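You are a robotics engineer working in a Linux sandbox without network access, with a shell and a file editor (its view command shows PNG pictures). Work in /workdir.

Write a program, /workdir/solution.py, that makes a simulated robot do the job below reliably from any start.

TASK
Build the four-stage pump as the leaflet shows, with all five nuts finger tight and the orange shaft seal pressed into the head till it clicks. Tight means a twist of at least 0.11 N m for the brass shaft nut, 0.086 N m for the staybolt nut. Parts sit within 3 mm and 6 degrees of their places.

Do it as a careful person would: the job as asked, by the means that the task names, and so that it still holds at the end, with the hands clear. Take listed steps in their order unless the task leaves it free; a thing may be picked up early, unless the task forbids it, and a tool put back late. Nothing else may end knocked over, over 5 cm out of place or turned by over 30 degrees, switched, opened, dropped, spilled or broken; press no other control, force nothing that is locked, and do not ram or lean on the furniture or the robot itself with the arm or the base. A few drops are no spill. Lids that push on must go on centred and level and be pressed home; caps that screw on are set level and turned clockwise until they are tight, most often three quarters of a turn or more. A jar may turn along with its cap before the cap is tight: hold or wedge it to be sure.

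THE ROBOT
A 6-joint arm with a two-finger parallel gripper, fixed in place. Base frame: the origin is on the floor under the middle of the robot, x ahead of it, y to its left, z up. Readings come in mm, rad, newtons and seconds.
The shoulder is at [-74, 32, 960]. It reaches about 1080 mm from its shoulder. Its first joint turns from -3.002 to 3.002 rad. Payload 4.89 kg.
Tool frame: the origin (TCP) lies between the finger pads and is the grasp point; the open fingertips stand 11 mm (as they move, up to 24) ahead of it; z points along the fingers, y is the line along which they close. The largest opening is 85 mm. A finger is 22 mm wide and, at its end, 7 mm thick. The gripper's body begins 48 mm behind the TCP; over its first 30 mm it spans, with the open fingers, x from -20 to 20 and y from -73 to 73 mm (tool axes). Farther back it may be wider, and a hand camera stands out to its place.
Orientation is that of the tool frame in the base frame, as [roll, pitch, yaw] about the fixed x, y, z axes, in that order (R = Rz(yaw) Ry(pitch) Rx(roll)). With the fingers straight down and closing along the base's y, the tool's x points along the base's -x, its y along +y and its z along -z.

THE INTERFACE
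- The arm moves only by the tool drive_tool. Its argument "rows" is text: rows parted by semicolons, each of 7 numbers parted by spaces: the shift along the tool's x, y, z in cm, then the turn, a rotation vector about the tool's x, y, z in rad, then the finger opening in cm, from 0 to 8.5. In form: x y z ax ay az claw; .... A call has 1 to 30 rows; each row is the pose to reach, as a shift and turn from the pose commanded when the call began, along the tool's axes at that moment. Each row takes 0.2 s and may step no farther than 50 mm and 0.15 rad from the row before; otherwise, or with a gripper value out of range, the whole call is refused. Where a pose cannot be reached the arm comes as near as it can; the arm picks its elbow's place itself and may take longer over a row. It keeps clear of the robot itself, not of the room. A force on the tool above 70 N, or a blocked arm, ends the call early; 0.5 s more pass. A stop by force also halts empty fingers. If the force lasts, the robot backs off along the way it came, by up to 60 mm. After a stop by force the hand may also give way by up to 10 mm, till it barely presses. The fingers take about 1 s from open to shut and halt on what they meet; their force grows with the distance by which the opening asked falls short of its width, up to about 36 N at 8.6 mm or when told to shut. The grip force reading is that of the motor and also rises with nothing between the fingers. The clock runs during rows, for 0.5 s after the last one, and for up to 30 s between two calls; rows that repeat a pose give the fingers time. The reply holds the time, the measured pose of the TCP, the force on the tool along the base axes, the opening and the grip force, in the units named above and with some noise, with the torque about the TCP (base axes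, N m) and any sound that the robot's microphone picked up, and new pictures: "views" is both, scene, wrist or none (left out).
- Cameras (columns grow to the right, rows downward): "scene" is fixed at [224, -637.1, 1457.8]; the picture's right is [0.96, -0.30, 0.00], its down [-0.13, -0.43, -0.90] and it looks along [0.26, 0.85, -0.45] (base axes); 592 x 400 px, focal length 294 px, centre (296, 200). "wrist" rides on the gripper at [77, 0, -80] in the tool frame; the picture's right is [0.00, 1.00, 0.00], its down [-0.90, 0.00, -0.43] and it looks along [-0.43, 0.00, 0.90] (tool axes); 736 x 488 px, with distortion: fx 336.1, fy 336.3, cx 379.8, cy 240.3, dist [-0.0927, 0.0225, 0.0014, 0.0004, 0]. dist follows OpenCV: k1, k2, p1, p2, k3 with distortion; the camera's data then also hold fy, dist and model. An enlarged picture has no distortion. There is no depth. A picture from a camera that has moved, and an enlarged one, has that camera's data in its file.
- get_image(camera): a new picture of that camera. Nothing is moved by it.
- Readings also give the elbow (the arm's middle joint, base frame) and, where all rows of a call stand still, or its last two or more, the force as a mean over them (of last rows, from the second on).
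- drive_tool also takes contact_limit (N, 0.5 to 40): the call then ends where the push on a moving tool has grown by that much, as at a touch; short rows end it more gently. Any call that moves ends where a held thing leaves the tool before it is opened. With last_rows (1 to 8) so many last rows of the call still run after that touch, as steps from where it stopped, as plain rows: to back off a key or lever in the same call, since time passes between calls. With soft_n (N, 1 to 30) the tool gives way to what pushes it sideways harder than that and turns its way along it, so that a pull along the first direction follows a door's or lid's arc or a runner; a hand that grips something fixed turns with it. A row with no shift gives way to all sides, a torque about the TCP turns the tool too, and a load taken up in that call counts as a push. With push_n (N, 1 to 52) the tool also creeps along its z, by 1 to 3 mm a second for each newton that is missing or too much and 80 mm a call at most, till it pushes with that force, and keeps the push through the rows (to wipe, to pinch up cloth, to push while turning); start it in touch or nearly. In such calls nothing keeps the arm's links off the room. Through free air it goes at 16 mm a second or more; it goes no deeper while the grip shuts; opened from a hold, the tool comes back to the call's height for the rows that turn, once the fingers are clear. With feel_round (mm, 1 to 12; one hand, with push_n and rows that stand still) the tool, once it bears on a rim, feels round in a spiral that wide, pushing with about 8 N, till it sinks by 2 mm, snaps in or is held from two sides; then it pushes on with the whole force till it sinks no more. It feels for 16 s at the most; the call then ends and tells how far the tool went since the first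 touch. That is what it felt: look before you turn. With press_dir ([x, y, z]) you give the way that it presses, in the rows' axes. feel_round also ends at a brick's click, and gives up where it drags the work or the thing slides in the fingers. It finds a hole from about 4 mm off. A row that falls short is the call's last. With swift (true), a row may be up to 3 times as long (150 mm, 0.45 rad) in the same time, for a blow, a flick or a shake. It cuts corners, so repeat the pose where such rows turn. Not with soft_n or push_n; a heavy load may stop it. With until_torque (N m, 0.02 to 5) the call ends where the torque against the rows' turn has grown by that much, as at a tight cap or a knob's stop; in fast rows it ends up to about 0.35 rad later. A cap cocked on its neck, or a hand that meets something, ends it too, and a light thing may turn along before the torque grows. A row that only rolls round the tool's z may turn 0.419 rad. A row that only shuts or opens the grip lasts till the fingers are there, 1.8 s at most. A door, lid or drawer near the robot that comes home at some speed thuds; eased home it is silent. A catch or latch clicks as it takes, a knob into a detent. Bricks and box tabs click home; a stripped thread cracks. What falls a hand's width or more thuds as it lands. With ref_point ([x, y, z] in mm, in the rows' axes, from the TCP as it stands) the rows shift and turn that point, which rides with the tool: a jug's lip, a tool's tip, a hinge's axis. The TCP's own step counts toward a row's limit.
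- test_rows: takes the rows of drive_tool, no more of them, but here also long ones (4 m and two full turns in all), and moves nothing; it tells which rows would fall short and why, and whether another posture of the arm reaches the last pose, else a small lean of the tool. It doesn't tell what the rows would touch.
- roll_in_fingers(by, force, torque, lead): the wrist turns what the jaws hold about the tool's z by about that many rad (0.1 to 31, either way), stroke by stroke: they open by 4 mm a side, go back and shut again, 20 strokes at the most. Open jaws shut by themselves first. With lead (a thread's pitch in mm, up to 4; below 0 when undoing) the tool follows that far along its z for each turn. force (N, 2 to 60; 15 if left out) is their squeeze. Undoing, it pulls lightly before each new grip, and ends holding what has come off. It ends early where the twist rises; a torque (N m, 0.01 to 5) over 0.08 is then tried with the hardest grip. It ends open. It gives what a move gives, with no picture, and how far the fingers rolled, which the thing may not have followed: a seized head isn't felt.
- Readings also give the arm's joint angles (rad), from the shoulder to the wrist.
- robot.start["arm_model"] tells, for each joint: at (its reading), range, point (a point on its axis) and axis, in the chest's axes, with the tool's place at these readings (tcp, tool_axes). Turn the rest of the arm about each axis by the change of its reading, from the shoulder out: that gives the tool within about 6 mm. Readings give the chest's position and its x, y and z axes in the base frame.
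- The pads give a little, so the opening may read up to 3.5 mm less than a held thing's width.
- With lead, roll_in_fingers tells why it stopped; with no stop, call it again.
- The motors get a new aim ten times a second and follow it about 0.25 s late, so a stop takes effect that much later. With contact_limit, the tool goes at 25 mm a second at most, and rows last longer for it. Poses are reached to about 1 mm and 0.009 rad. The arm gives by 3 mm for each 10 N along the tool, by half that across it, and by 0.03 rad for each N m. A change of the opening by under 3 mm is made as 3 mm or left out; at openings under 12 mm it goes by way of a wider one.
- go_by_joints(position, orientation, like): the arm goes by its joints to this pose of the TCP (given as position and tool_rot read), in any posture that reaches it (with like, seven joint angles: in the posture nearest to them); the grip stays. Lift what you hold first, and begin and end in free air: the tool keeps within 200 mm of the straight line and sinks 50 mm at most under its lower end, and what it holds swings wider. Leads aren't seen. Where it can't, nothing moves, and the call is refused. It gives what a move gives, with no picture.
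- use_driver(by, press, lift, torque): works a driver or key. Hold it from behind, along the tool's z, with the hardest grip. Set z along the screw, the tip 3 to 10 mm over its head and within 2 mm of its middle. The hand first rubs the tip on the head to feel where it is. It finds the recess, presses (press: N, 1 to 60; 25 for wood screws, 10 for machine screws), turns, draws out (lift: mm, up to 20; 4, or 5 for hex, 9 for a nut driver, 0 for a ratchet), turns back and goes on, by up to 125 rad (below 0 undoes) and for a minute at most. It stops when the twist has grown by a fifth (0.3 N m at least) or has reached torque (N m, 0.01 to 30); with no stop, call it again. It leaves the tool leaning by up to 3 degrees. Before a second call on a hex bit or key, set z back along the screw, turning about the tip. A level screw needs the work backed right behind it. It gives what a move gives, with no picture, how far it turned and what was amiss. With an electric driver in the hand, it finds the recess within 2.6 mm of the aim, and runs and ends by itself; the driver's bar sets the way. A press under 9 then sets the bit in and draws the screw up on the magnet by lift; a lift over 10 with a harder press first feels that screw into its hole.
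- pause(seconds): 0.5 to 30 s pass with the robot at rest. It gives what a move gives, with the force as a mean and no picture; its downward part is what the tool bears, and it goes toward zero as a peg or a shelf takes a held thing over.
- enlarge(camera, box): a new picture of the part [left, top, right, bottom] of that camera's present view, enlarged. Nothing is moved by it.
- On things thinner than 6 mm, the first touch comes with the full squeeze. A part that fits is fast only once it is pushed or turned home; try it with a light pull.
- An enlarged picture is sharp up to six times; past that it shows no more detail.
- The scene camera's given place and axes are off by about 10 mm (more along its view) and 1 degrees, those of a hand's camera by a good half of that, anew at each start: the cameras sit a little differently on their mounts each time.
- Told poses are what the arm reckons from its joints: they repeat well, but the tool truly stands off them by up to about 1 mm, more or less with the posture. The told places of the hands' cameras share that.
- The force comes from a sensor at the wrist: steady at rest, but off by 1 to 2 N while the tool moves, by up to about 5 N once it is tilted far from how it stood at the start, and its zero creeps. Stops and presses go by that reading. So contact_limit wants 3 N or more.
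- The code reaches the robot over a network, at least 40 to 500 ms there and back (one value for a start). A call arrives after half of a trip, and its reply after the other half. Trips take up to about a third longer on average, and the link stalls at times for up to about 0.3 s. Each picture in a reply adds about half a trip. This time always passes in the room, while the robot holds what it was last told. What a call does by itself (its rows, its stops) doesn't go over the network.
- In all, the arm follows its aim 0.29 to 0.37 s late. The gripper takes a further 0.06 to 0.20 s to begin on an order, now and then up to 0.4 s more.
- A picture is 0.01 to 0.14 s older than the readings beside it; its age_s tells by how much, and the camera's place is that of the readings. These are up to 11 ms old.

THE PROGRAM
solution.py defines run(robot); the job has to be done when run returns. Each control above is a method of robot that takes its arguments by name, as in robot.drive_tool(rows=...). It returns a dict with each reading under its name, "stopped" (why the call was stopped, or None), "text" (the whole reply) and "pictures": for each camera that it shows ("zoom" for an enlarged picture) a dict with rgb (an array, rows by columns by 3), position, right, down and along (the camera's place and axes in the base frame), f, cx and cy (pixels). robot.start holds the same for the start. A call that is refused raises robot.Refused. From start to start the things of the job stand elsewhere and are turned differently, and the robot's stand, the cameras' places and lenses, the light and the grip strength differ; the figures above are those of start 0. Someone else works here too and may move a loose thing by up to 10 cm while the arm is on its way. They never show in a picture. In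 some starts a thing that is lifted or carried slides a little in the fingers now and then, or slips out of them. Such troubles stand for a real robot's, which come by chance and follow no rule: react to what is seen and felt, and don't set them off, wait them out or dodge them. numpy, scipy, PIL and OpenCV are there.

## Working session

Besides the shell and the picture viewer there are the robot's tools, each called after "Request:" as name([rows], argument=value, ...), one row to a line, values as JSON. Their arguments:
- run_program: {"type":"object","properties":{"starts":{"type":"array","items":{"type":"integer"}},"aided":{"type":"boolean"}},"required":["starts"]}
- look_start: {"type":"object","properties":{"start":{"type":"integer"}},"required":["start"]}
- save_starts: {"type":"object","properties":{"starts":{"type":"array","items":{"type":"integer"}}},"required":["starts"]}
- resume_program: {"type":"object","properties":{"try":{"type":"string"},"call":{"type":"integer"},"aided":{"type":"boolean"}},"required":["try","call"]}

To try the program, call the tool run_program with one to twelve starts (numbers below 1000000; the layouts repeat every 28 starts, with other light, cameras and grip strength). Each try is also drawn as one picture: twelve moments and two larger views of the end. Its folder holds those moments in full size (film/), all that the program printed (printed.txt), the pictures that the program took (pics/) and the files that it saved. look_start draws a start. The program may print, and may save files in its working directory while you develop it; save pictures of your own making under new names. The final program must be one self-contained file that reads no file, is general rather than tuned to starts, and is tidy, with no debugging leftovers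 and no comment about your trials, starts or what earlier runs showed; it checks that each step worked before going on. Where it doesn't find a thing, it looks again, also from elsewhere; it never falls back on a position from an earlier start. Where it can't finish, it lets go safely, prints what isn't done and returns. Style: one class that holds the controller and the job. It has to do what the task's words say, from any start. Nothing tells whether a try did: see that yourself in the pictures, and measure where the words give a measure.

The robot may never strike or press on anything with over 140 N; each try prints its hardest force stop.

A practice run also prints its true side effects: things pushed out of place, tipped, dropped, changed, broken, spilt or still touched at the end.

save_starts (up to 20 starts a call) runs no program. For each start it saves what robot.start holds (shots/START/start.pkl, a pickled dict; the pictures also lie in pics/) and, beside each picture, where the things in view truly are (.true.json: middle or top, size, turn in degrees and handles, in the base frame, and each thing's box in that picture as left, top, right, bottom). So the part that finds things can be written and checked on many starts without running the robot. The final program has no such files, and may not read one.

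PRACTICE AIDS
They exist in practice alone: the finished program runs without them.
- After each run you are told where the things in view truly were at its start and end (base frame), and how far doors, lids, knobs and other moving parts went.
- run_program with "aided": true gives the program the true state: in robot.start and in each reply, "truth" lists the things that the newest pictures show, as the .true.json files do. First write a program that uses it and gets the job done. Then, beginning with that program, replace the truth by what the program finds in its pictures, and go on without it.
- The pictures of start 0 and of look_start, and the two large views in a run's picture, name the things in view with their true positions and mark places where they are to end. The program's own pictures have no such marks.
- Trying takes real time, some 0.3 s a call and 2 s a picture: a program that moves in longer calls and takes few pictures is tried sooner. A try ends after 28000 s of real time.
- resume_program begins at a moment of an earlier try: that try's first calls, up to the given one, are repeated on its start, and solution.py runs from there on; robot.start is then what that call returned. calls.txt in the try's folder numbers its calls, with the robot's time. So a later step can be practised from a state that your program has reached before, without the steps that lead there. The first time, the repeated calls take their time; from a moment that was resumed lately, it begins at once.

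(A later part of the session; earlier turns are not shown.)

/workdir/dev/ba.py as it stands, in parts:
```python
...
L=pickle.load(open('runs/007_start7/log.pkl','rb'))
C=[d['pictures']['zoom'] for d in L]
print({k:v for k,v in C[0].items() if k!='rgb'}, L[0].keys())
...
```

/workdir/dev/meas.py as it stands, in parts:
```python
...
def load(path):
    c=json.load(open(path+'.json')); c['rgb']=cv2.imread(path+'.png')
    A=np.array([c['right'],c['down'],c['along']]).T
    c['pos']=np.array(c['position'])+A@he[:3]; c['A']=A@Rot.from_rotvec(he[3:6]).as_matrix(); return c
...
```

View /workdir/out/a.jpg

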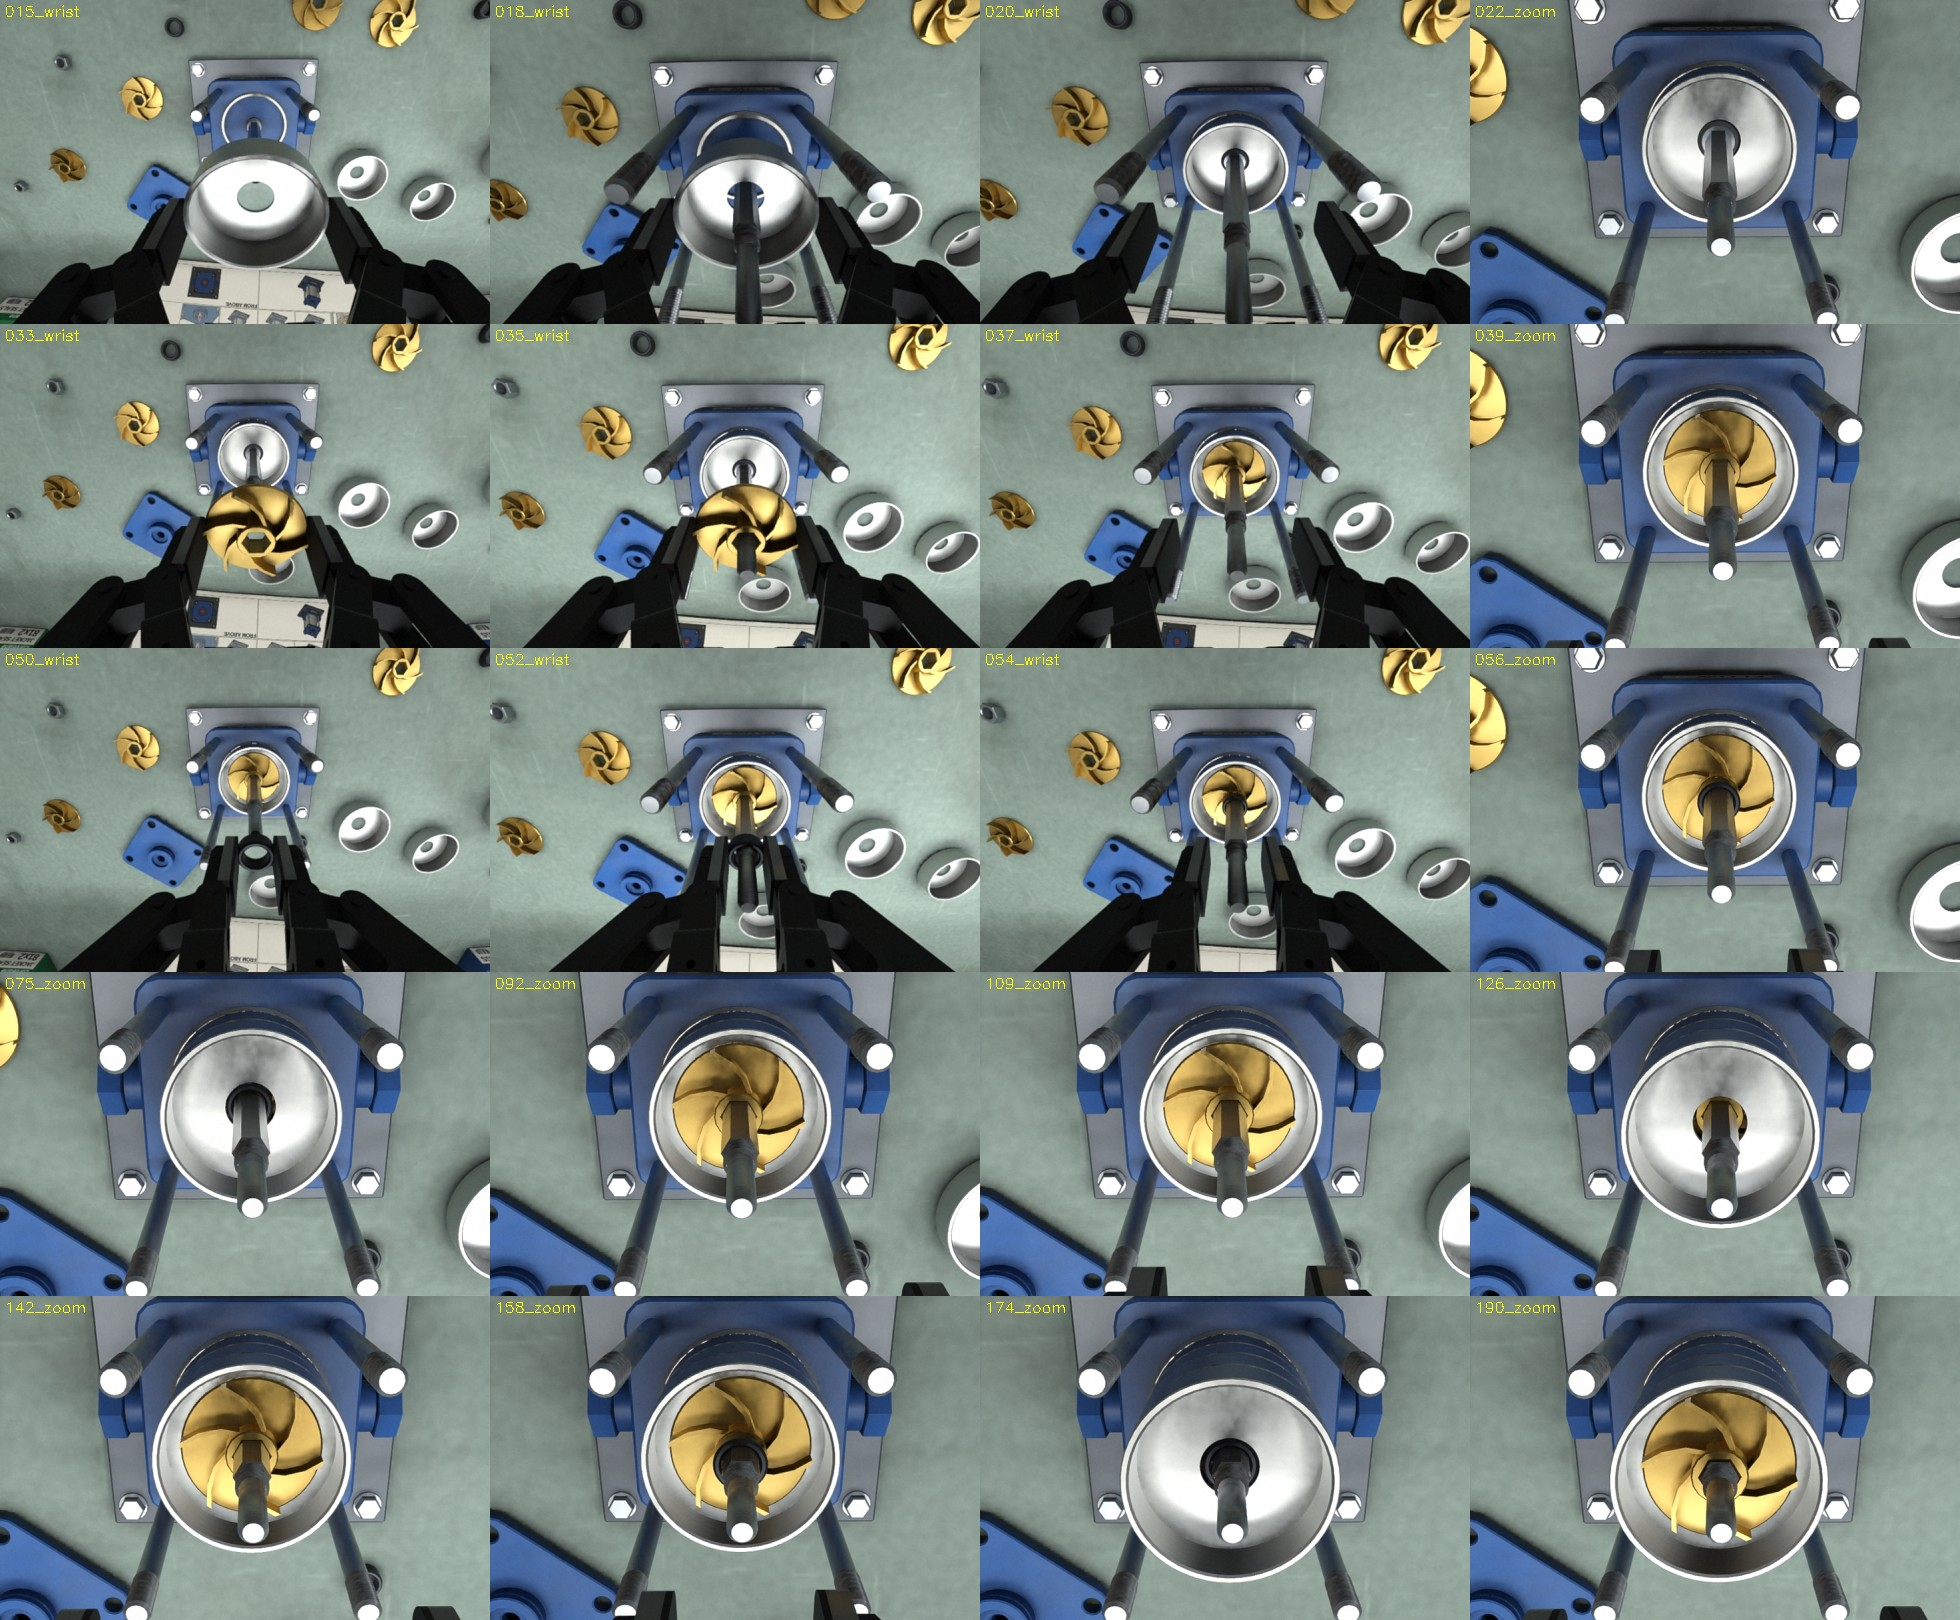

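View /workdir/out/b.jpg

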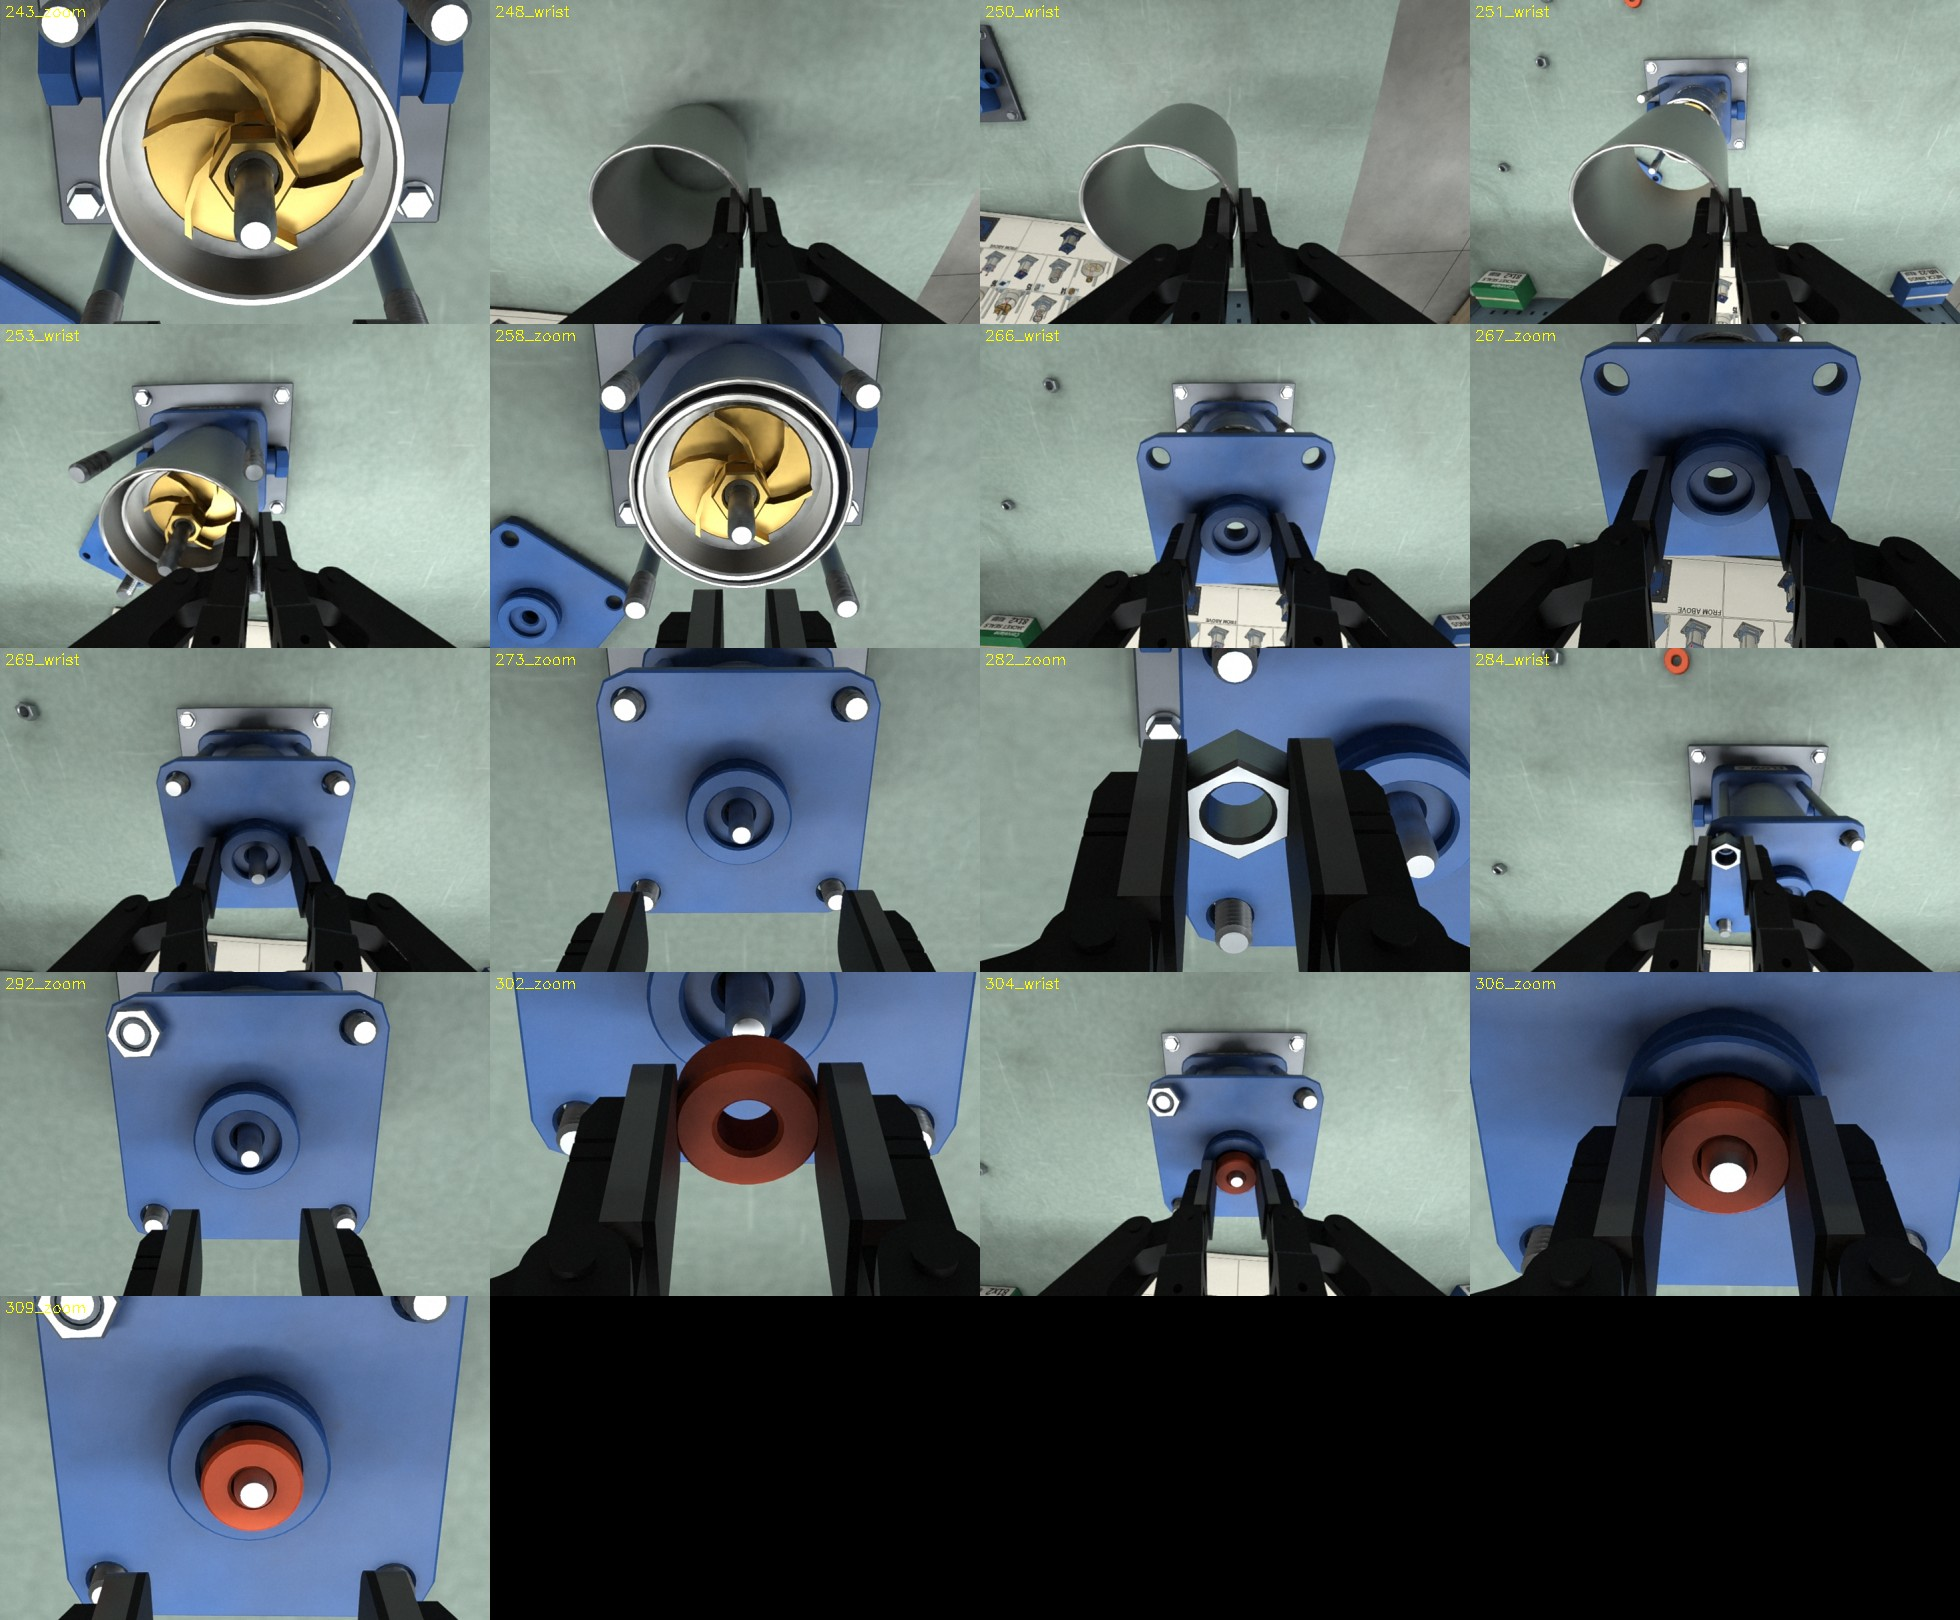

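```bash
cd /workdir && cat runs/007_start7/pics/016_zoom.json; echo; cat runs/006_start7/pics/011_wrist.json; echo; cat runs/006_start7/pics/013_zoom.json; echo; python3 - <<'E'
import pickle
d=pickle.load(open('shots/3/start.pkl','rb'))
for k,v in d.items():
    if k=='pictures':
        for c in v: print(c,{a:(b if a!='rgb' else b.shape) for a,b in v[c].items()})
    else: print(k,repr(v)[:1500])
E
python3 dev/meas.py
```

```text
{"position": [413.1, -401.4, 1110.1], "right": [-0.0017, 1.0, 0.0003], "down": [1.0, 0.0017, 0.0019], "along": [0.0019, 0.0003, -1.0], "f": 733.8, "cx": 370.0, "cy": 244.4, "age_s": 0.046}
{"position": [202.8, -326.8, 940.3], "right": [-0.0003, 1.0, 0.0013], "down": [0.9026, -0.0002, 0.4307], "along": [0.4307, 0.0013, -0.9026], "f": 336.1, "cx": 379.8, "cy": 240.3, "fy": 336.3, "dist": [-0.0927, 0.0225, 0.0014, 0.0004, 0], "model": "radial", "age_s": 0.038}
{"position": [202.8, -326.7, 940.4], "right": [-0.0003, 1.0, 0.0004], "down": [0.9025, 0.0001, 0.4308], "along": [0.4308, 0.0006, -0.9025], "f": 1250.8, "cx": 367.2, "cy": 337.5, "age_s": 0.029}
stopped None
text 'time: 0.0\nposition: [429.8, 200.8, 1180.7]\ntool_rot: [-3.141, 0.0, 3.142]\nwrist_force: [0.0, 0.0, 0.0]\ntorque: [0.0, 0.0, 0.0]\ngripper_width: 85.2\ngripper_force: 0.1\njoint angles: [0.175, -0.213, 0.0, 1.663, 1.449, 1.571, 0.175]\nelbow: [-29.9, -9.0, 1375.1]\nchest position: [0.1, 0.1, 960.1]\nchest axes: [[1.0, 0.0, 0.0], [0.0, 1.0, 0.0], [0.0, 0.0, 1.0]]'
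time 0.0
position [429.8, 200.8, 1180.7]
tool_rot [-3.141, 0.0, 3.142]
wrist_force [0.0, 0.0, 0.0]
torque [0.0, 0.0, 0.0]
gripper_width 85.2
gripper_force 0.1
joint angles [0.175, -0.213, 0.0, 1.663, 1.449, 1.571, 0.175]
elbow [-29.9, -9.0, 1375.1]
chest position [0.1, 0.1, 960.1]
chest axes [[1.0, 0.0, 0.0], [0.0, 1.0, 0.0], [0.0, 0.0, 1.0]]
scene {'position': array([  58.6,  503.4, 1452. ]), 'right': array([ 0.3672, -0.9301,  0.    ]), 'down': array([-0.7351, -0.2902, -0.6127]), 'along': array([ 0.5699,  0.225 , -0.7903]), 'f': 198.4, 'cx': 296.0, 'cy': 200.0, 'age_s': 0.115, 'rgb': (400, 592, 3)}
wrist {'position': array([ 353. ,  200.8, 1260.5]), 'right': array([7.e-04, 1.e+00, 8.e-04]), 'down': array([ 0.9031, -0.001 ,  0.4295]), 'along': array([ 4.295e-01,  4.000e-04, -9.031e-01]), 'f': 336.1, 'cx': 379.8, 'cy': 240.3, 'fy': 336.3, 'dist': array([-0.0927,  0.0225,  0.0014,  0.0004,  0.    ]), 'model': 'radial', 'age_s': 0.112, 'rgb': (488, 736, 3)}
arm_model {'at': [0.17383, -0.21345, 0.0, 1.66278, 1.44897, 1.57132, 0.17436], 'range': [[-2.96706, 2.96706], [-1.65806, 1.95477], [0.0, 0.0], [0.03491, 2.86234], [-1.15192, 4.76475], [-2.96706, 2.96706], [-3.05433, 3.05433]], 'point': [[60.0, 0.0, 0.0], [36.1, 135.9, 0.0], [36.1, 135.9, 0.0], [-29.9, -8.7, 415.4], [353.4, 58.6, 462.8], [331.4, 183.7, 462.8], [429.9, 200.9, 362.8]], 'axis': [[0.0, 0.0, 1.0], [-0.1729, 0.9849, 0.0], [0.0, 0.0, 0.0], [-0.1729, 0.9849, 0.0], [0.1729, -0.9849, 0.0], [-0.9849, -0.1729, 0.0004], [-0.0003, -0.0005, -1.0]], 'slides': [False, False, False, False, False, False, False], 'tcp': [429.8, 200.9, 220.8], 'tool_axes': [[-1.0, 0.0005, 0.0003], [0.0005, 1.0, -0.0005], [-0.0003, -0.0005, -1.0]]}
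```

View /workdir/out/a.jpg

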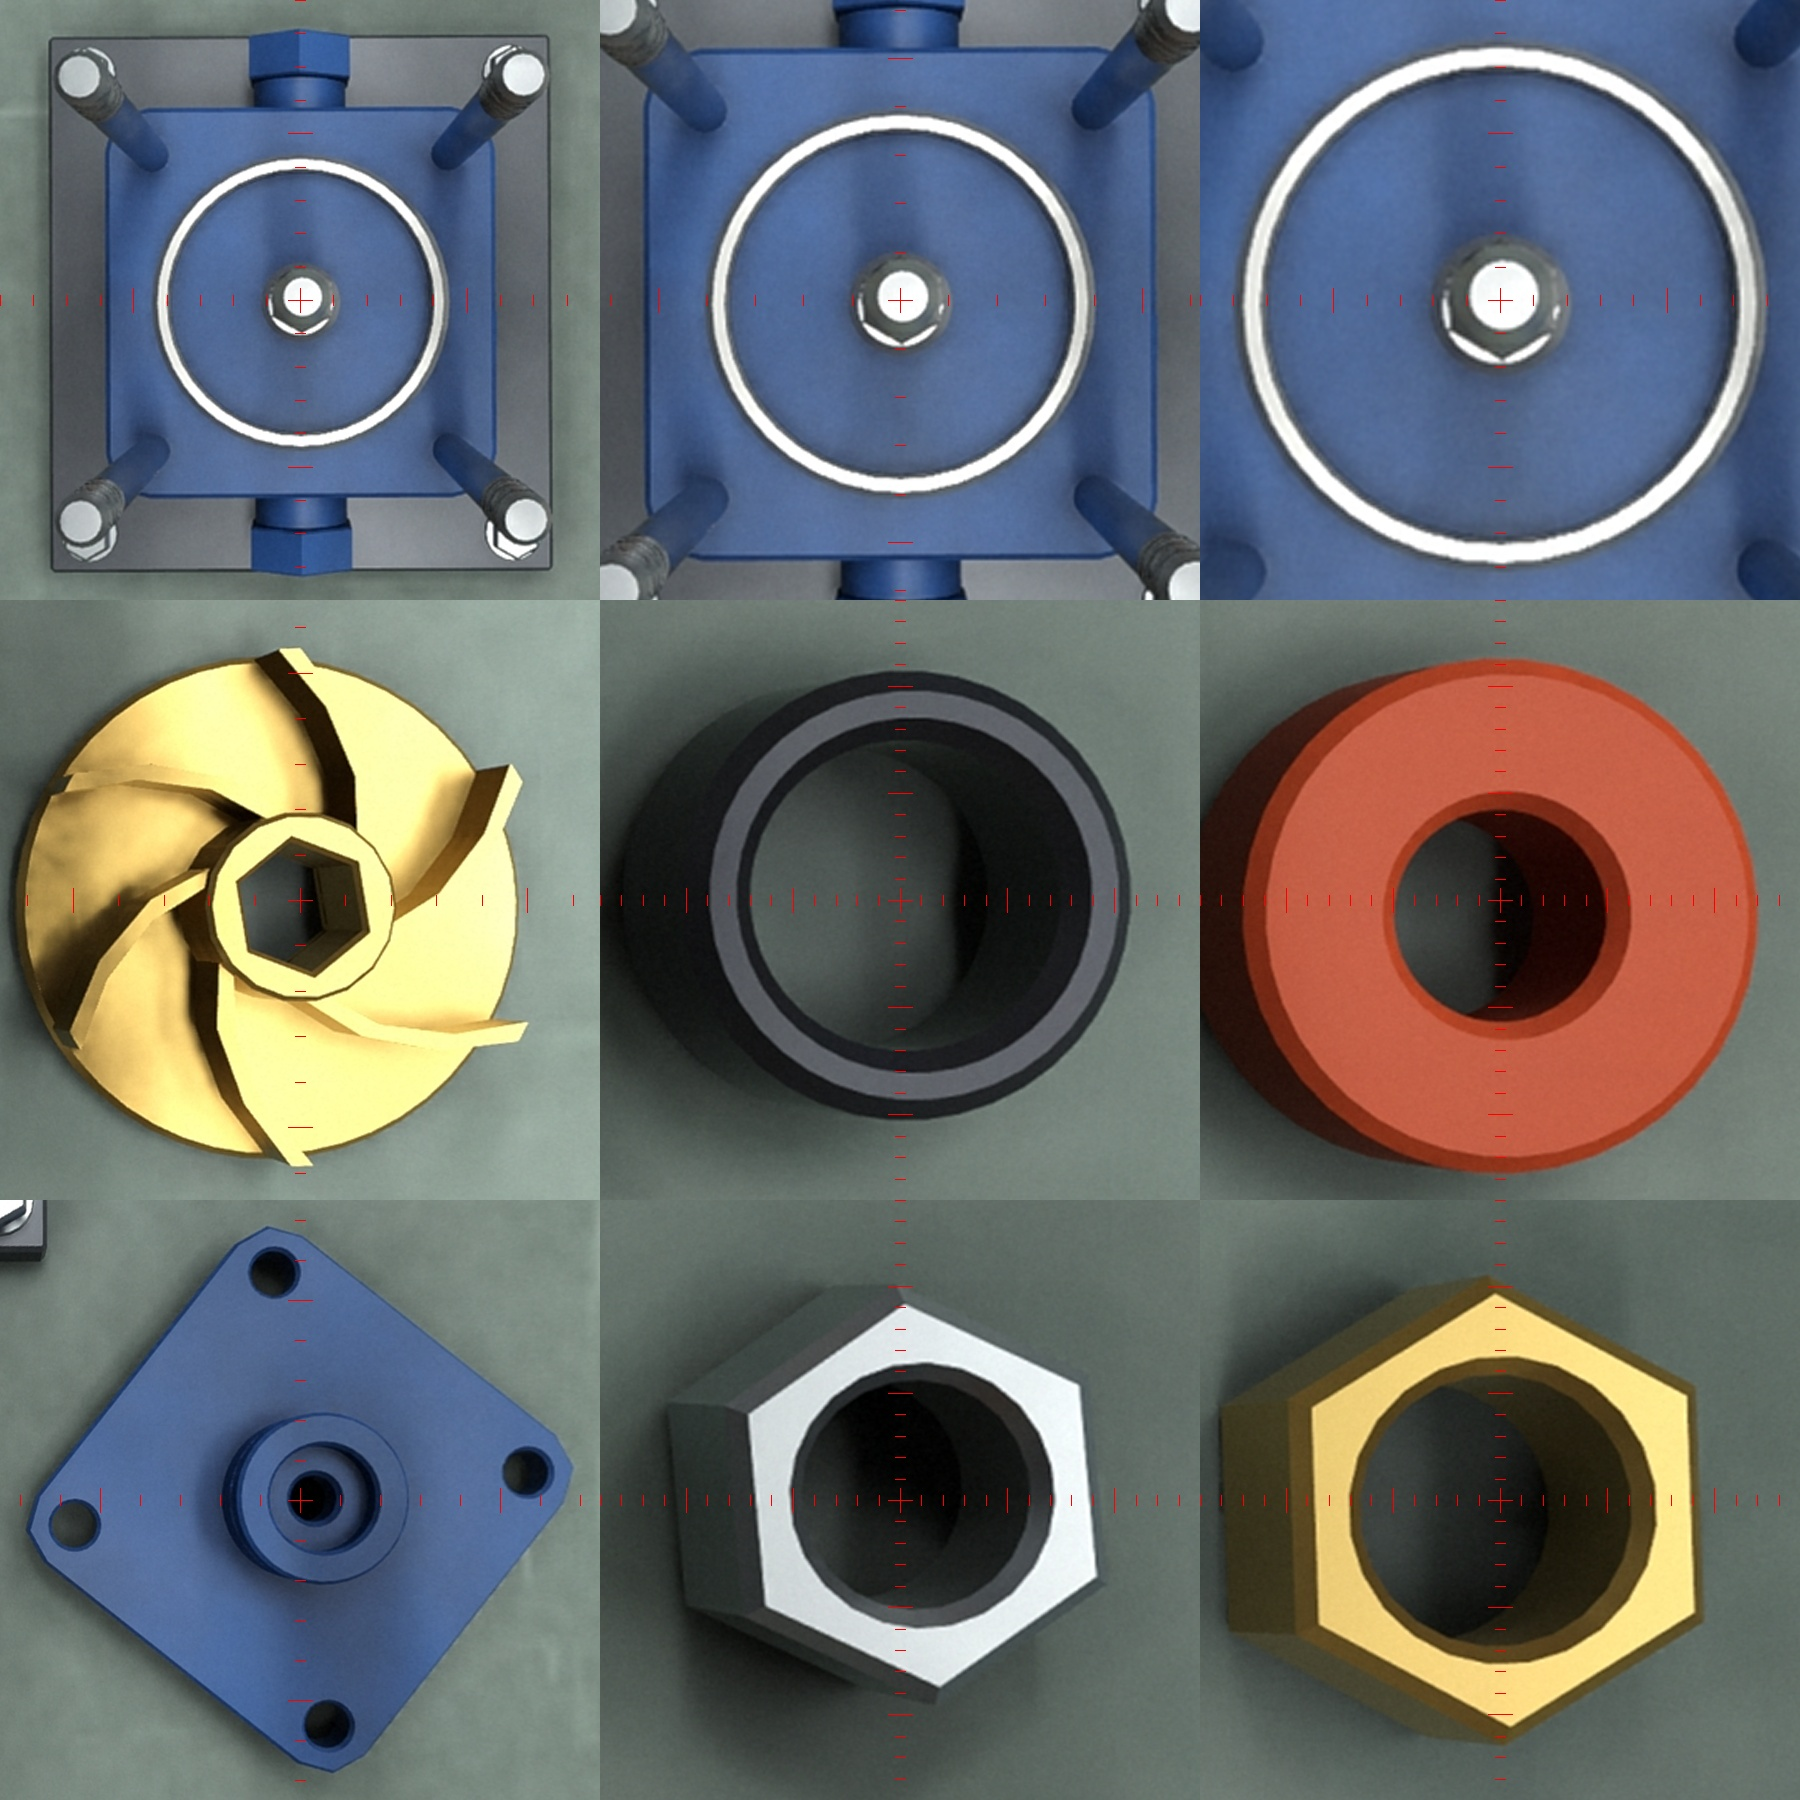

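```bash
cd /workdir && cat > dev/v0.py <<'E'
import numpy as np, cv2
from types import SimpleNamespace as Record
from scipy.optimize import least_squares
from scipy.spatial.transform import Rotation

def turn(vector):
    return Rotation.from_rotvec(vector).as_matrix()

def circle(radius, height, sign, count=36, at=(0, 0)):
    a = (np.arange(count) + 0.5) * 2 * np.pi / count
    out = np.stack([np.cos(a), np.sin(a), 0 * a], 1)
    return np.hstack([out * radius + [*at, height], -sign * out])

def project(view, points):
    q = (points - view.at) @ view.axes
    return q[..., :2] / np.maximum(q[..., 2:], 1) * view.f + view.centre

def sample(image, pixels):
    flat = pixels.reshape(-1, 2).astype(np.float32)
    padded = np.resize(flat, (-(-len(flat) // 1024), 1024, 2))
    values = cv2.remap(image, padded, None, cv2.INTER_LINEAR, borderValue=(np.nan,) * 4)
    return values.reshape(-1, *image.shape[2:])[:len(flat)].reshape(pixels.shape[:-1] + image.shape[2:])

def plane(centre, half, step, height):
    g = np.arange(-int(half / step), int(half / step) + 1) * step
    x, y = np.meshgrid(centre[0] + g, centre[1] + g)
    return np.stack([x, y, np.full_like(x, height)], -1)

def mkview(p):
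    rgb=p['rgb']
    if 'dist' in p:
        K=np.array([[p['f'],0,p['cx']],[0,p['fy'],p['cy']],[0,0,1]]); K2=K.copy(); K2[1,1]=p['f']
        rgb=cv2.undistort(rgb,K,np.array(p['dist']),None,K2)
    return Record(rgb=rgb.astype(np.float32),at=np.array(p['position'],float),axes=np.array([p['right'],p['down'],p['along']]).T,f=p['f'],centre=np.array([p['cx'],p['cy']]))

def ring_kernel(lo, hi, step):
    n = int(hi / step) + 1
    d = np.hypot(*np.mgrid[-n:n + 1, -n:n + 1]) * step
    k = ((d >= lo) & (d <= hi)).astype(np.float32)
    return k / k.sum()

def spot_pump(view, height):
    step=2.0
    grid = plane(view.at + 500*view.axes[:,2]*[1,1,0], 650, step, height + 46)
    rgb = np.nan_to_num(sample(view.rgb, project(view, grid)))
    blue = np.clip(((rgb[..., 2] - rgb[..., 0]) / (rgb.sum(-1) + 30) - 0.06) / 0.08, 0, 1)
    red = np.log(rgb[...,0]+20)
    ridge = np.tanh(np.maximum(cv2.GaussianBlur(red,(0,0),0.6) - cv2.medianBlur(red,5),0)/0.15)
    mean = lambda im, lo, hi: cv2.filter2D(im, -1, ring_kernel(lo, hi, step))
    score = mean(blue, 14, 31) * mean(blue, 42, 50) * (mean(ridge, 35, 38.6) - mean(ridge,24,32))
    i = np.unravel_index(np.argmax(score), score.shape)
    s2=score.copy(); s2[np.linalg.norm(grid-grid[i],axis=-1)<60]=0
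    return grid[i], score[i], s2.max()

if __name__=='__main__':
    import pickle
    ims=[]
    for s in range(28):
        d=pickle.load(open(f'shots/{s}/start.pkl','rb')); v=mkview(d['pictures']['wrist'])
        out=[spot_pump(v,h) for h in (700,720,740,760,780)]
        p=out[2][0]
        print(s,p.round(),'r %.0f az %.0f start az %.0f'%(np.hypot(p[0]-60,p[1]),np.degrees(np.arctan2(p[1],p[0]-60)),np.degrees(np.arctan2(d['position'][1],d['position'][0]-60))),[round(float(o[1]),2) for o in out],round(float(max(o[2] for o in out)),2))
E
python3 dev/v0.py
```

```text
0 [474. 614. 786.] r 741 az 56 start az 91 [0.11, 0.17, 0.35, 0.28, 0.14] 0.02
1 [443. 575. 786.] r 691 az 56 start az 89 [0.15, 0.25, 0.43, 0.5, 0.27] 0.05
2 [476. 544. 786.] r 685 az 53 start az 42 [0.22, 0.35, 0.46, 0.45, 0.26] 0.03
3 [472. 475. 786.] r 629 az 49 start az 29 [0.18, 0.34, 0.55, 0.55, 0.32] 0.02
4 [472. 549. 786.] r 686 az 53 start az 28 [0.16, 0.25, 0.42, 0.43, 0.24] 0.03
5 [567. 508. 786.] r 718 az 45 start az 87 [0.12, 0.22, 0.31, 0.18, 0.06] 0.04
6 [437. 572. 786.] r 685 az 57 start az 46 [0.21, 0.29, 0.61, 0.58, 0.19] 0.04
7 [ 421. -400.  786.] r 539 az -48 start az -17 [0.16, 0.21, 0.25, 0.18, 0.07] 0.03
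8 [664. 486. 786.] r 776 az 39 start az 2 [0.06, 0.05, 0.04, 0.04, 0.04] 0.01
9 [392. 538. 786.] r 632 az 58 start az 46 [0.22, 0.35, 0.55, 0.52, 0.29] 0.02
10 [505. 506. 786.] r 674 az 49 start az 92 [0.16, 0.26, 0.38, 0.33, 0.15] 0.05
11 [416. 574. 786.] r 675 az 58 start az 90 [0.26, 0.41, 0.44, 0.26, 0.08] 0.05
12 [754. -43. 786.] r 695 az -4 start az -31 [0.12, 0.2, 0.18, 0.12, 0.04] 0.02
13 [428. 509. 786.] r 628 az 54 start az 76 [0.23, 0.42, 0.5, 0.37, 0.1] 0.03
14 [363. 568. 786.] r 644 az 62 start az 86 [0.2, 0.36, 0.48, 0.3, 0.05] 0.03
15 [471. 600. 786.] r 727 az 56 start az 28 [0.12, 0.17, 0.17, 0.11, 0.06] 0.05
16 [711. 479. 786.] r 808 az 36 start az 7 [0.02, 0.02, 0.03, 0.03, 0.03] 0.02
17 [472. 536. 786.] r 676 az 52 start az 23 [0.2, 0.35, 0.44, 0.28, 0.07] 0.03
18 [469. 473. 786.] r 625 az 49 start az 19 [0.24, 0.44, 0.6, 0.55, 0.25] 0.03
19 [ 527. -541.  786.] r 715 az -49 start az -16 [0.15, 0.25, 0.41, 0.42, 0.23] 0.06
20 [776. 381. 786.] r 811 az 28 start az -13 [0.05, 0.04, 0.04, 0.04, 0.04] 0.01
21 [509. -94. 786.] r 459 az -12 start az -41 [0.23, 0.36, 0.58, 0.52, 0.29] 0.07
22 [443. 504. 786.] r 634 az 53 start az 90 [0.12, 0.2, 0.38, 0.31, 0.13] 0.06
23 [524. -95. 786.] r 474 az -12 start az -48 [0.16, 0.24, 0.42, 0.46, 0.23] 0.04
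24 [ 439. -363.  786.] r 524 az -44 start az -80 [0.15, 0.25, 0.44, 0.42, 0.19] 0.04
25 [461. 546. 786.] r 677 az 54 start az 81 [0.12, 0.22, 0.43, 0.35, 0.15] 0.05
26 [480. 545. 786.] r 688 az 52 start az 16 [0.15, 0.18, 0.17, 0.14, 0.08] 0.05
27 [432. 575. 786.] r 685 az 57 start az 28 [0.24, 0.4, 0.45, 0.3, 0.12] 0.03
```

```bash
cd /workdir && cat > dev/vis.py <<'E'
import cv2
import numpy as np
from scipy.optimize import least_squares
from scipy.spatial.transform import Rotation
from types import SimpleNamespace as Record

EYE = np.eye(3)
UP = EYE[2]


def turn(vector):
    return Rotation.from_rotvec(vector).as_matrix()


def turn_of(matrix):
    return Rotation.from_matrix(matrix).as_rotvec()


def wrap(angle, period=2 * np.pi):
    return (angle + period / 2) % period - period / 2


def circle(radius, height, sign, count=36, at=(0, 0)):
    """Edge samples (point, way to the bright side); sign 1 is bright inside."""
    a = (np.arange(count) + 0.5) * 2 * np.pi / count
    out = np.stack([np.cos(a), np.sin(a), 0 * a], 1)
    return np.hstack([out * radius + [*at, height], -sign * out])


def flats(apothems, height, sign, length, count):
    """Edge samples on the sides of a polygon; the first side faces +y."""
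    rows = []
    for k, apothem in enumerate(apothems):
        rot = turn(UP * 2 * np.pi * k / len(apothems))
        rows += [[*rot @ [x, apothem, height], *-sign * rot[:, 1]] for x in np.linspace(-length / 2, length / 2, count)]
    return np.array(rows)


CORNERS = [(40, 40), (-40, 40), (-40, -40), (40, -40)]
RING = np.vstack([circle(38.2, 46, 1, 48), circle(35.4, 46, -1, 48)])
TIPS = np.vstack([circle(4, 153, 1, 16, at) for at in CORNERS] + [circle(3, 170.6, 1, 16)])
PLATE = flats([75, 80] * 2, 8, -1, 130, 14)
PUMP = np.vstack([RING, TIPS, PLATE])


def project(view, points):
    q = (points - view.at) @ view.axes
    return q[..., :2] / np.maximum(q[..., 2:], 1) * view.f + view.centre


def sample(image, pixels):
    """Picture values at these pixels, NaN outside."""
    flat = pixels.reshape(-1, 2).astype(np.float32)
    padded = np.resize(flat, (-(-len(flat) // 1024), 1024, 2))
    values = cv2.remap(image, padded, None, cv2.INTER_LINEAR, borderValue=(np.nan,) * 4)
    return values.reshape(-1, *image.shape[2:])[:len(flat)].reshape(pixels.shape[:-1] + image.shape[2:])


def square(half, step, height=0.0):
    g = np.arange(-round(half / step), round(half / step) + 1) * step
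    x, y = np.meshgrid(g, g)
    return np.stack([x, y, np.full(x.shape, height)], -1)


def brightness(view, place, blur):
    """Log brightness, blurred by so many mm at this place."""
    sigma = max(0.6, blur * view.f / max((place - view.at) @ view.axes[:, 2], 50))
    return np.log(cv2.GaussianBlur(view.rgb.mean(-1), (0, 0), sigma) + 12)


def match(view, edges, rot, centre, half, step, yaws=(0,)):
    """How well the edges fit for each shift in the model's plane: scores, places, yaws."""
    image = brightness(view, centre, 0.6 * step)
    n = round(half / step)
    scores = np.zeros((len(yaws), 2 * n + 1, 2 * n + 1), np.float32)
    for height in np.unique(edges[:, 2]):
        level = edges[edges[:, 2] == height]
        m = int(np.hypot(level[:, 0], level[:, 1]).max() / step) + 2
        flat = sample(image, project(view, square((n + m) * step, step, height) @ rot.T + centre))
        slope = np.dstack(np.gradient(flat)[::-1])
        slope = np.nan_to_num(slope / np.sqrt((slope ** 2).sum(-1, keepdims=True) + 0.05 ** 2))
        for k, yaw in enumerate(yaws):
            spin = turn(UP * yaw)[:2, :2]
            cells = np.rint(level[:, :2] @ spin.T / step).astype(int) + m
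            kernel = np.zeros((2 * m + 1, 2 * m + 1, 2), np.float32)
            np.add.at(kernel, (cells[:, 1], cells[:, 0]), level[:, 3:5] @ spin.T)
            scores[k] += cv2.matchTemplate(slope, kernel, cv2.TM_CCORR)
    return scores.max(0) / len(edges), square(n * step, step) @ rot.T + centre, np.asarray(yaws)[scores.argmax(0)]


def best_match(view, edges, starts, half, step, yaws=(0,)):
    """The best of match() over several (rot, centre) starts: score, rot, place."""
    best = (-1, None, None)
    for rot, centre in starts:
        scores, places, angles = match(view, edges, rot, centre, half, step, yaws)
        i = np.unravel_index(scores.argmax(), scores.shape)
        if scores[i] > best[0]:
            best = (scores[i], rot @ turn(UP * angles[i]), places[i])
    return best


def trace(view, edges, rot, place, span):
    """For each edge sample the sight ray (camera axes) of the picture's edge near it, and its weight."""
    points, normals = edges[:, :3] @ rot.T + place, edges[:, 3:] @ rot.T
    steps = np.linspace(-span, span, 21)
    gap = max(span / 5, 0.8 * np.linalg.norm(place - view.at) / view.f)
    image = brightness(view, place, 0.6 * gap)
    ahead, behind = (sample(image, project(view, points[:, None] + normals[:, None] * (steps + side)[:, None]))
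                     for side in (gap, -gap))
    rise = np.nan_to_num(ahead - behind)
    peaks = np.zeros(rise.shape, bool)
    peaks[:, 1:-1] = (rise[:, 1:-1] > rise[:, :-2]) & (rise[:, 1:-1] >= rise[:, 2:]) & (rise[:, 1:-1] > 0)
    merit = peaks * rise / np.hypot(rise, 0.15) * (1 - 0.6 * (steps / span) ** 2)
    rows, k = np.arange(len(edges)), np.clip(merit.argmax(1), 1, 19)
    a, b, c = (rise[rows, k + j] for j in (-1, 0, 1))
    shift = steps[k] + np.clip(0.5 * (c - a) / np.maximum(2 * b - a - c, 1e-6), -1, 1) * span / 10
    rays = (points + normals * shift[:, None] - view.at) @ view.axes
    return rays, np.maximum(merit[rows, k], 0)


def misfit(at, axes, edges, rot, place, rays):
    """Distances (mm) between the model's edges and the sight rays."""
    across = np.cross(np.cross(edges[:, 3:], UP) @ rot.T, rays @ axes.T)
    return ((edges[:, :3] @ rot.T + place - at) * across).sum(1) / np.linalg.norm(across, axis=1)


def softened(errors, weights, scale):
    return errors / scale / (1 + (errors / scale) ** 2) ** 0.35 * weights


def refine(view, edges, rot, place, leeway, spans=(1.5, 0.8, 0.5)):
    """Fit a pose to the picture; leeway is the expected error of its three shifts and three turns."""
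    leeway, x = np.array(leeway, float), np.zeros(6)

    def pose(x):
        return turn(x[3:] * leeway[3:]) @ rot, place + x[:3] * leeway[:3]

    for span in spans:
        rays, weights = trace(view, edges, *pose(x), span)
        weights = weights * np.sqrt(40 / len(edges))
        x = least_squares(lambda x: np.r_[softened(misfit(view.at, view.axes, edges, *pose(x), rays), weights, span / 5), x],
                          x, method="lm", max_nfev=150).x
    rays, weights = trace(view, edges, *pose(x), spans[-1])
    return weights.mean(), *pose(x)
E
cat > dev/off.py <<'E'
import json, pickle, sys, time, glob
sys.path.insert(0,'/workdir/dev')
from vis import *
def mkview(p,he=np.zeros(6)):
    rgb=p['rgb']
    if 'dist' in p:
        K=np.array([[p['f'],0,p['cx']],[0,p['fy'],p['cy']],[0,0,1]]); K2=K.copy(); K2[1,1]=p['f']
        rgb=cv2.undistort(rgb,K,np.array(p['dist']),None,K2)
    A=np.array([p['right'],p['down'],p['along']]).T; at=np.array(p['position'],float)
    return Record(rgb=rgb.astype(np.float32),told=(at,A),at=at+A@he[:3],axes=A@turn(he[3:6]),f=p['f'],centre=np.array([p['cx'],p['cy']]))
def load(path,he=np.zeros(6)):
    p=json.load(open(path+'.json')); p['rgb']=cv2.imread(path+'.png')[...,::-1]; return mkview(p,he)
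def draw(v,edges,rot,place,img=None,col=(0,0,255)):
    img=np.ascontiguousarray(v.rgb[...,::-1]).astype(np.uint8) if img is None else img
    for u in project(v,edges[:,:3]@rot.T+place):
        if np.abs(u).max()<5000: cv2.circle(img,(int(u[0]*16),int(u[1]*16)),18,col,-1,cv2.LINE_AA,4)
    return img
def sheet(ims,cols,path='out/a.jpg',w=None):
    if w: ims=[cv2.resize(i,(w,int(w*i.shape[0]/i.shape[1])),interpolation=cv2.INTER_AREA) for i in ims]
    ims=list(ims)
    while len(ims)%cols: ims.append(ims[0]*0)
    cv2.imwrite(path,np.vstack([np.hstack(ims[i:i+cols]) for i in range(0,len(ims),cols)]),[cv2.IMWRITE_JPEG_QUALITY,88])
E
cat > dev/t1.py <<'E'
from off import *
ims=[]
for n in ['002','005','007','010','012','016','019']:
    v=load(f'runs/007_start7/pics/{n}_zoom'); t=time.time()
    s,rot,pl=best_match(v,RING,[(EYE,np.array([421,-395,z])) for z in np.arange(680,801,8.)],45,1.2)
    s2,rot,pl2=best_match(v,PUMP,[(EYE,pl+(pl+46*UP-v.at)/(pl+46*UP-v.at)[2]*dz) for dz in (-6,-3,0,3,6)],3,1.2,np.arange(0,np.pi,0.03))
    s3,rot,pl3=refine(v,PUMP,rot,pl2,[5,5,5,.01,.01,.05],(3,1.5,0.8))
    print(n,round(s,2),pl,round(s2,2),pl2.round(1),round(s3,2),pl3.round(2),turn_of(rot).round(4),round(time.time()-t,2))
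    ims.append(draw(v,PUMP,rot,pl3))
sheet(ims[:6],3,w=660)
E
PYTHONPATH=dev python3 dev/t1.py; python3 - <<'E'
import pickle
print([round(pickle.load(open(f'/workdir/shots/{s}/start.pkl','rb'))['chest position'][2]) for s in range(28)])
E
```

```text
[960, 960, 960, 960, 960, 960, 960, 960, 960, 960, 960, 960, 960, 960, 960, 960, 960, 960, 960, 960, 960, 960, 960, 960, 960, 960, 960, 960]Traceback (most recent call last):
  File "/workdir/dev/t1.py", line 1, in <module>
    from off import *
  File "/workdir/dev/off.py", line 3, in <module>
    from vis import *
  File "/workdir/dev/vis.py", line 1, in <module>
    import cv2
ModuleNotFoundError: No module named 'cv2'
```

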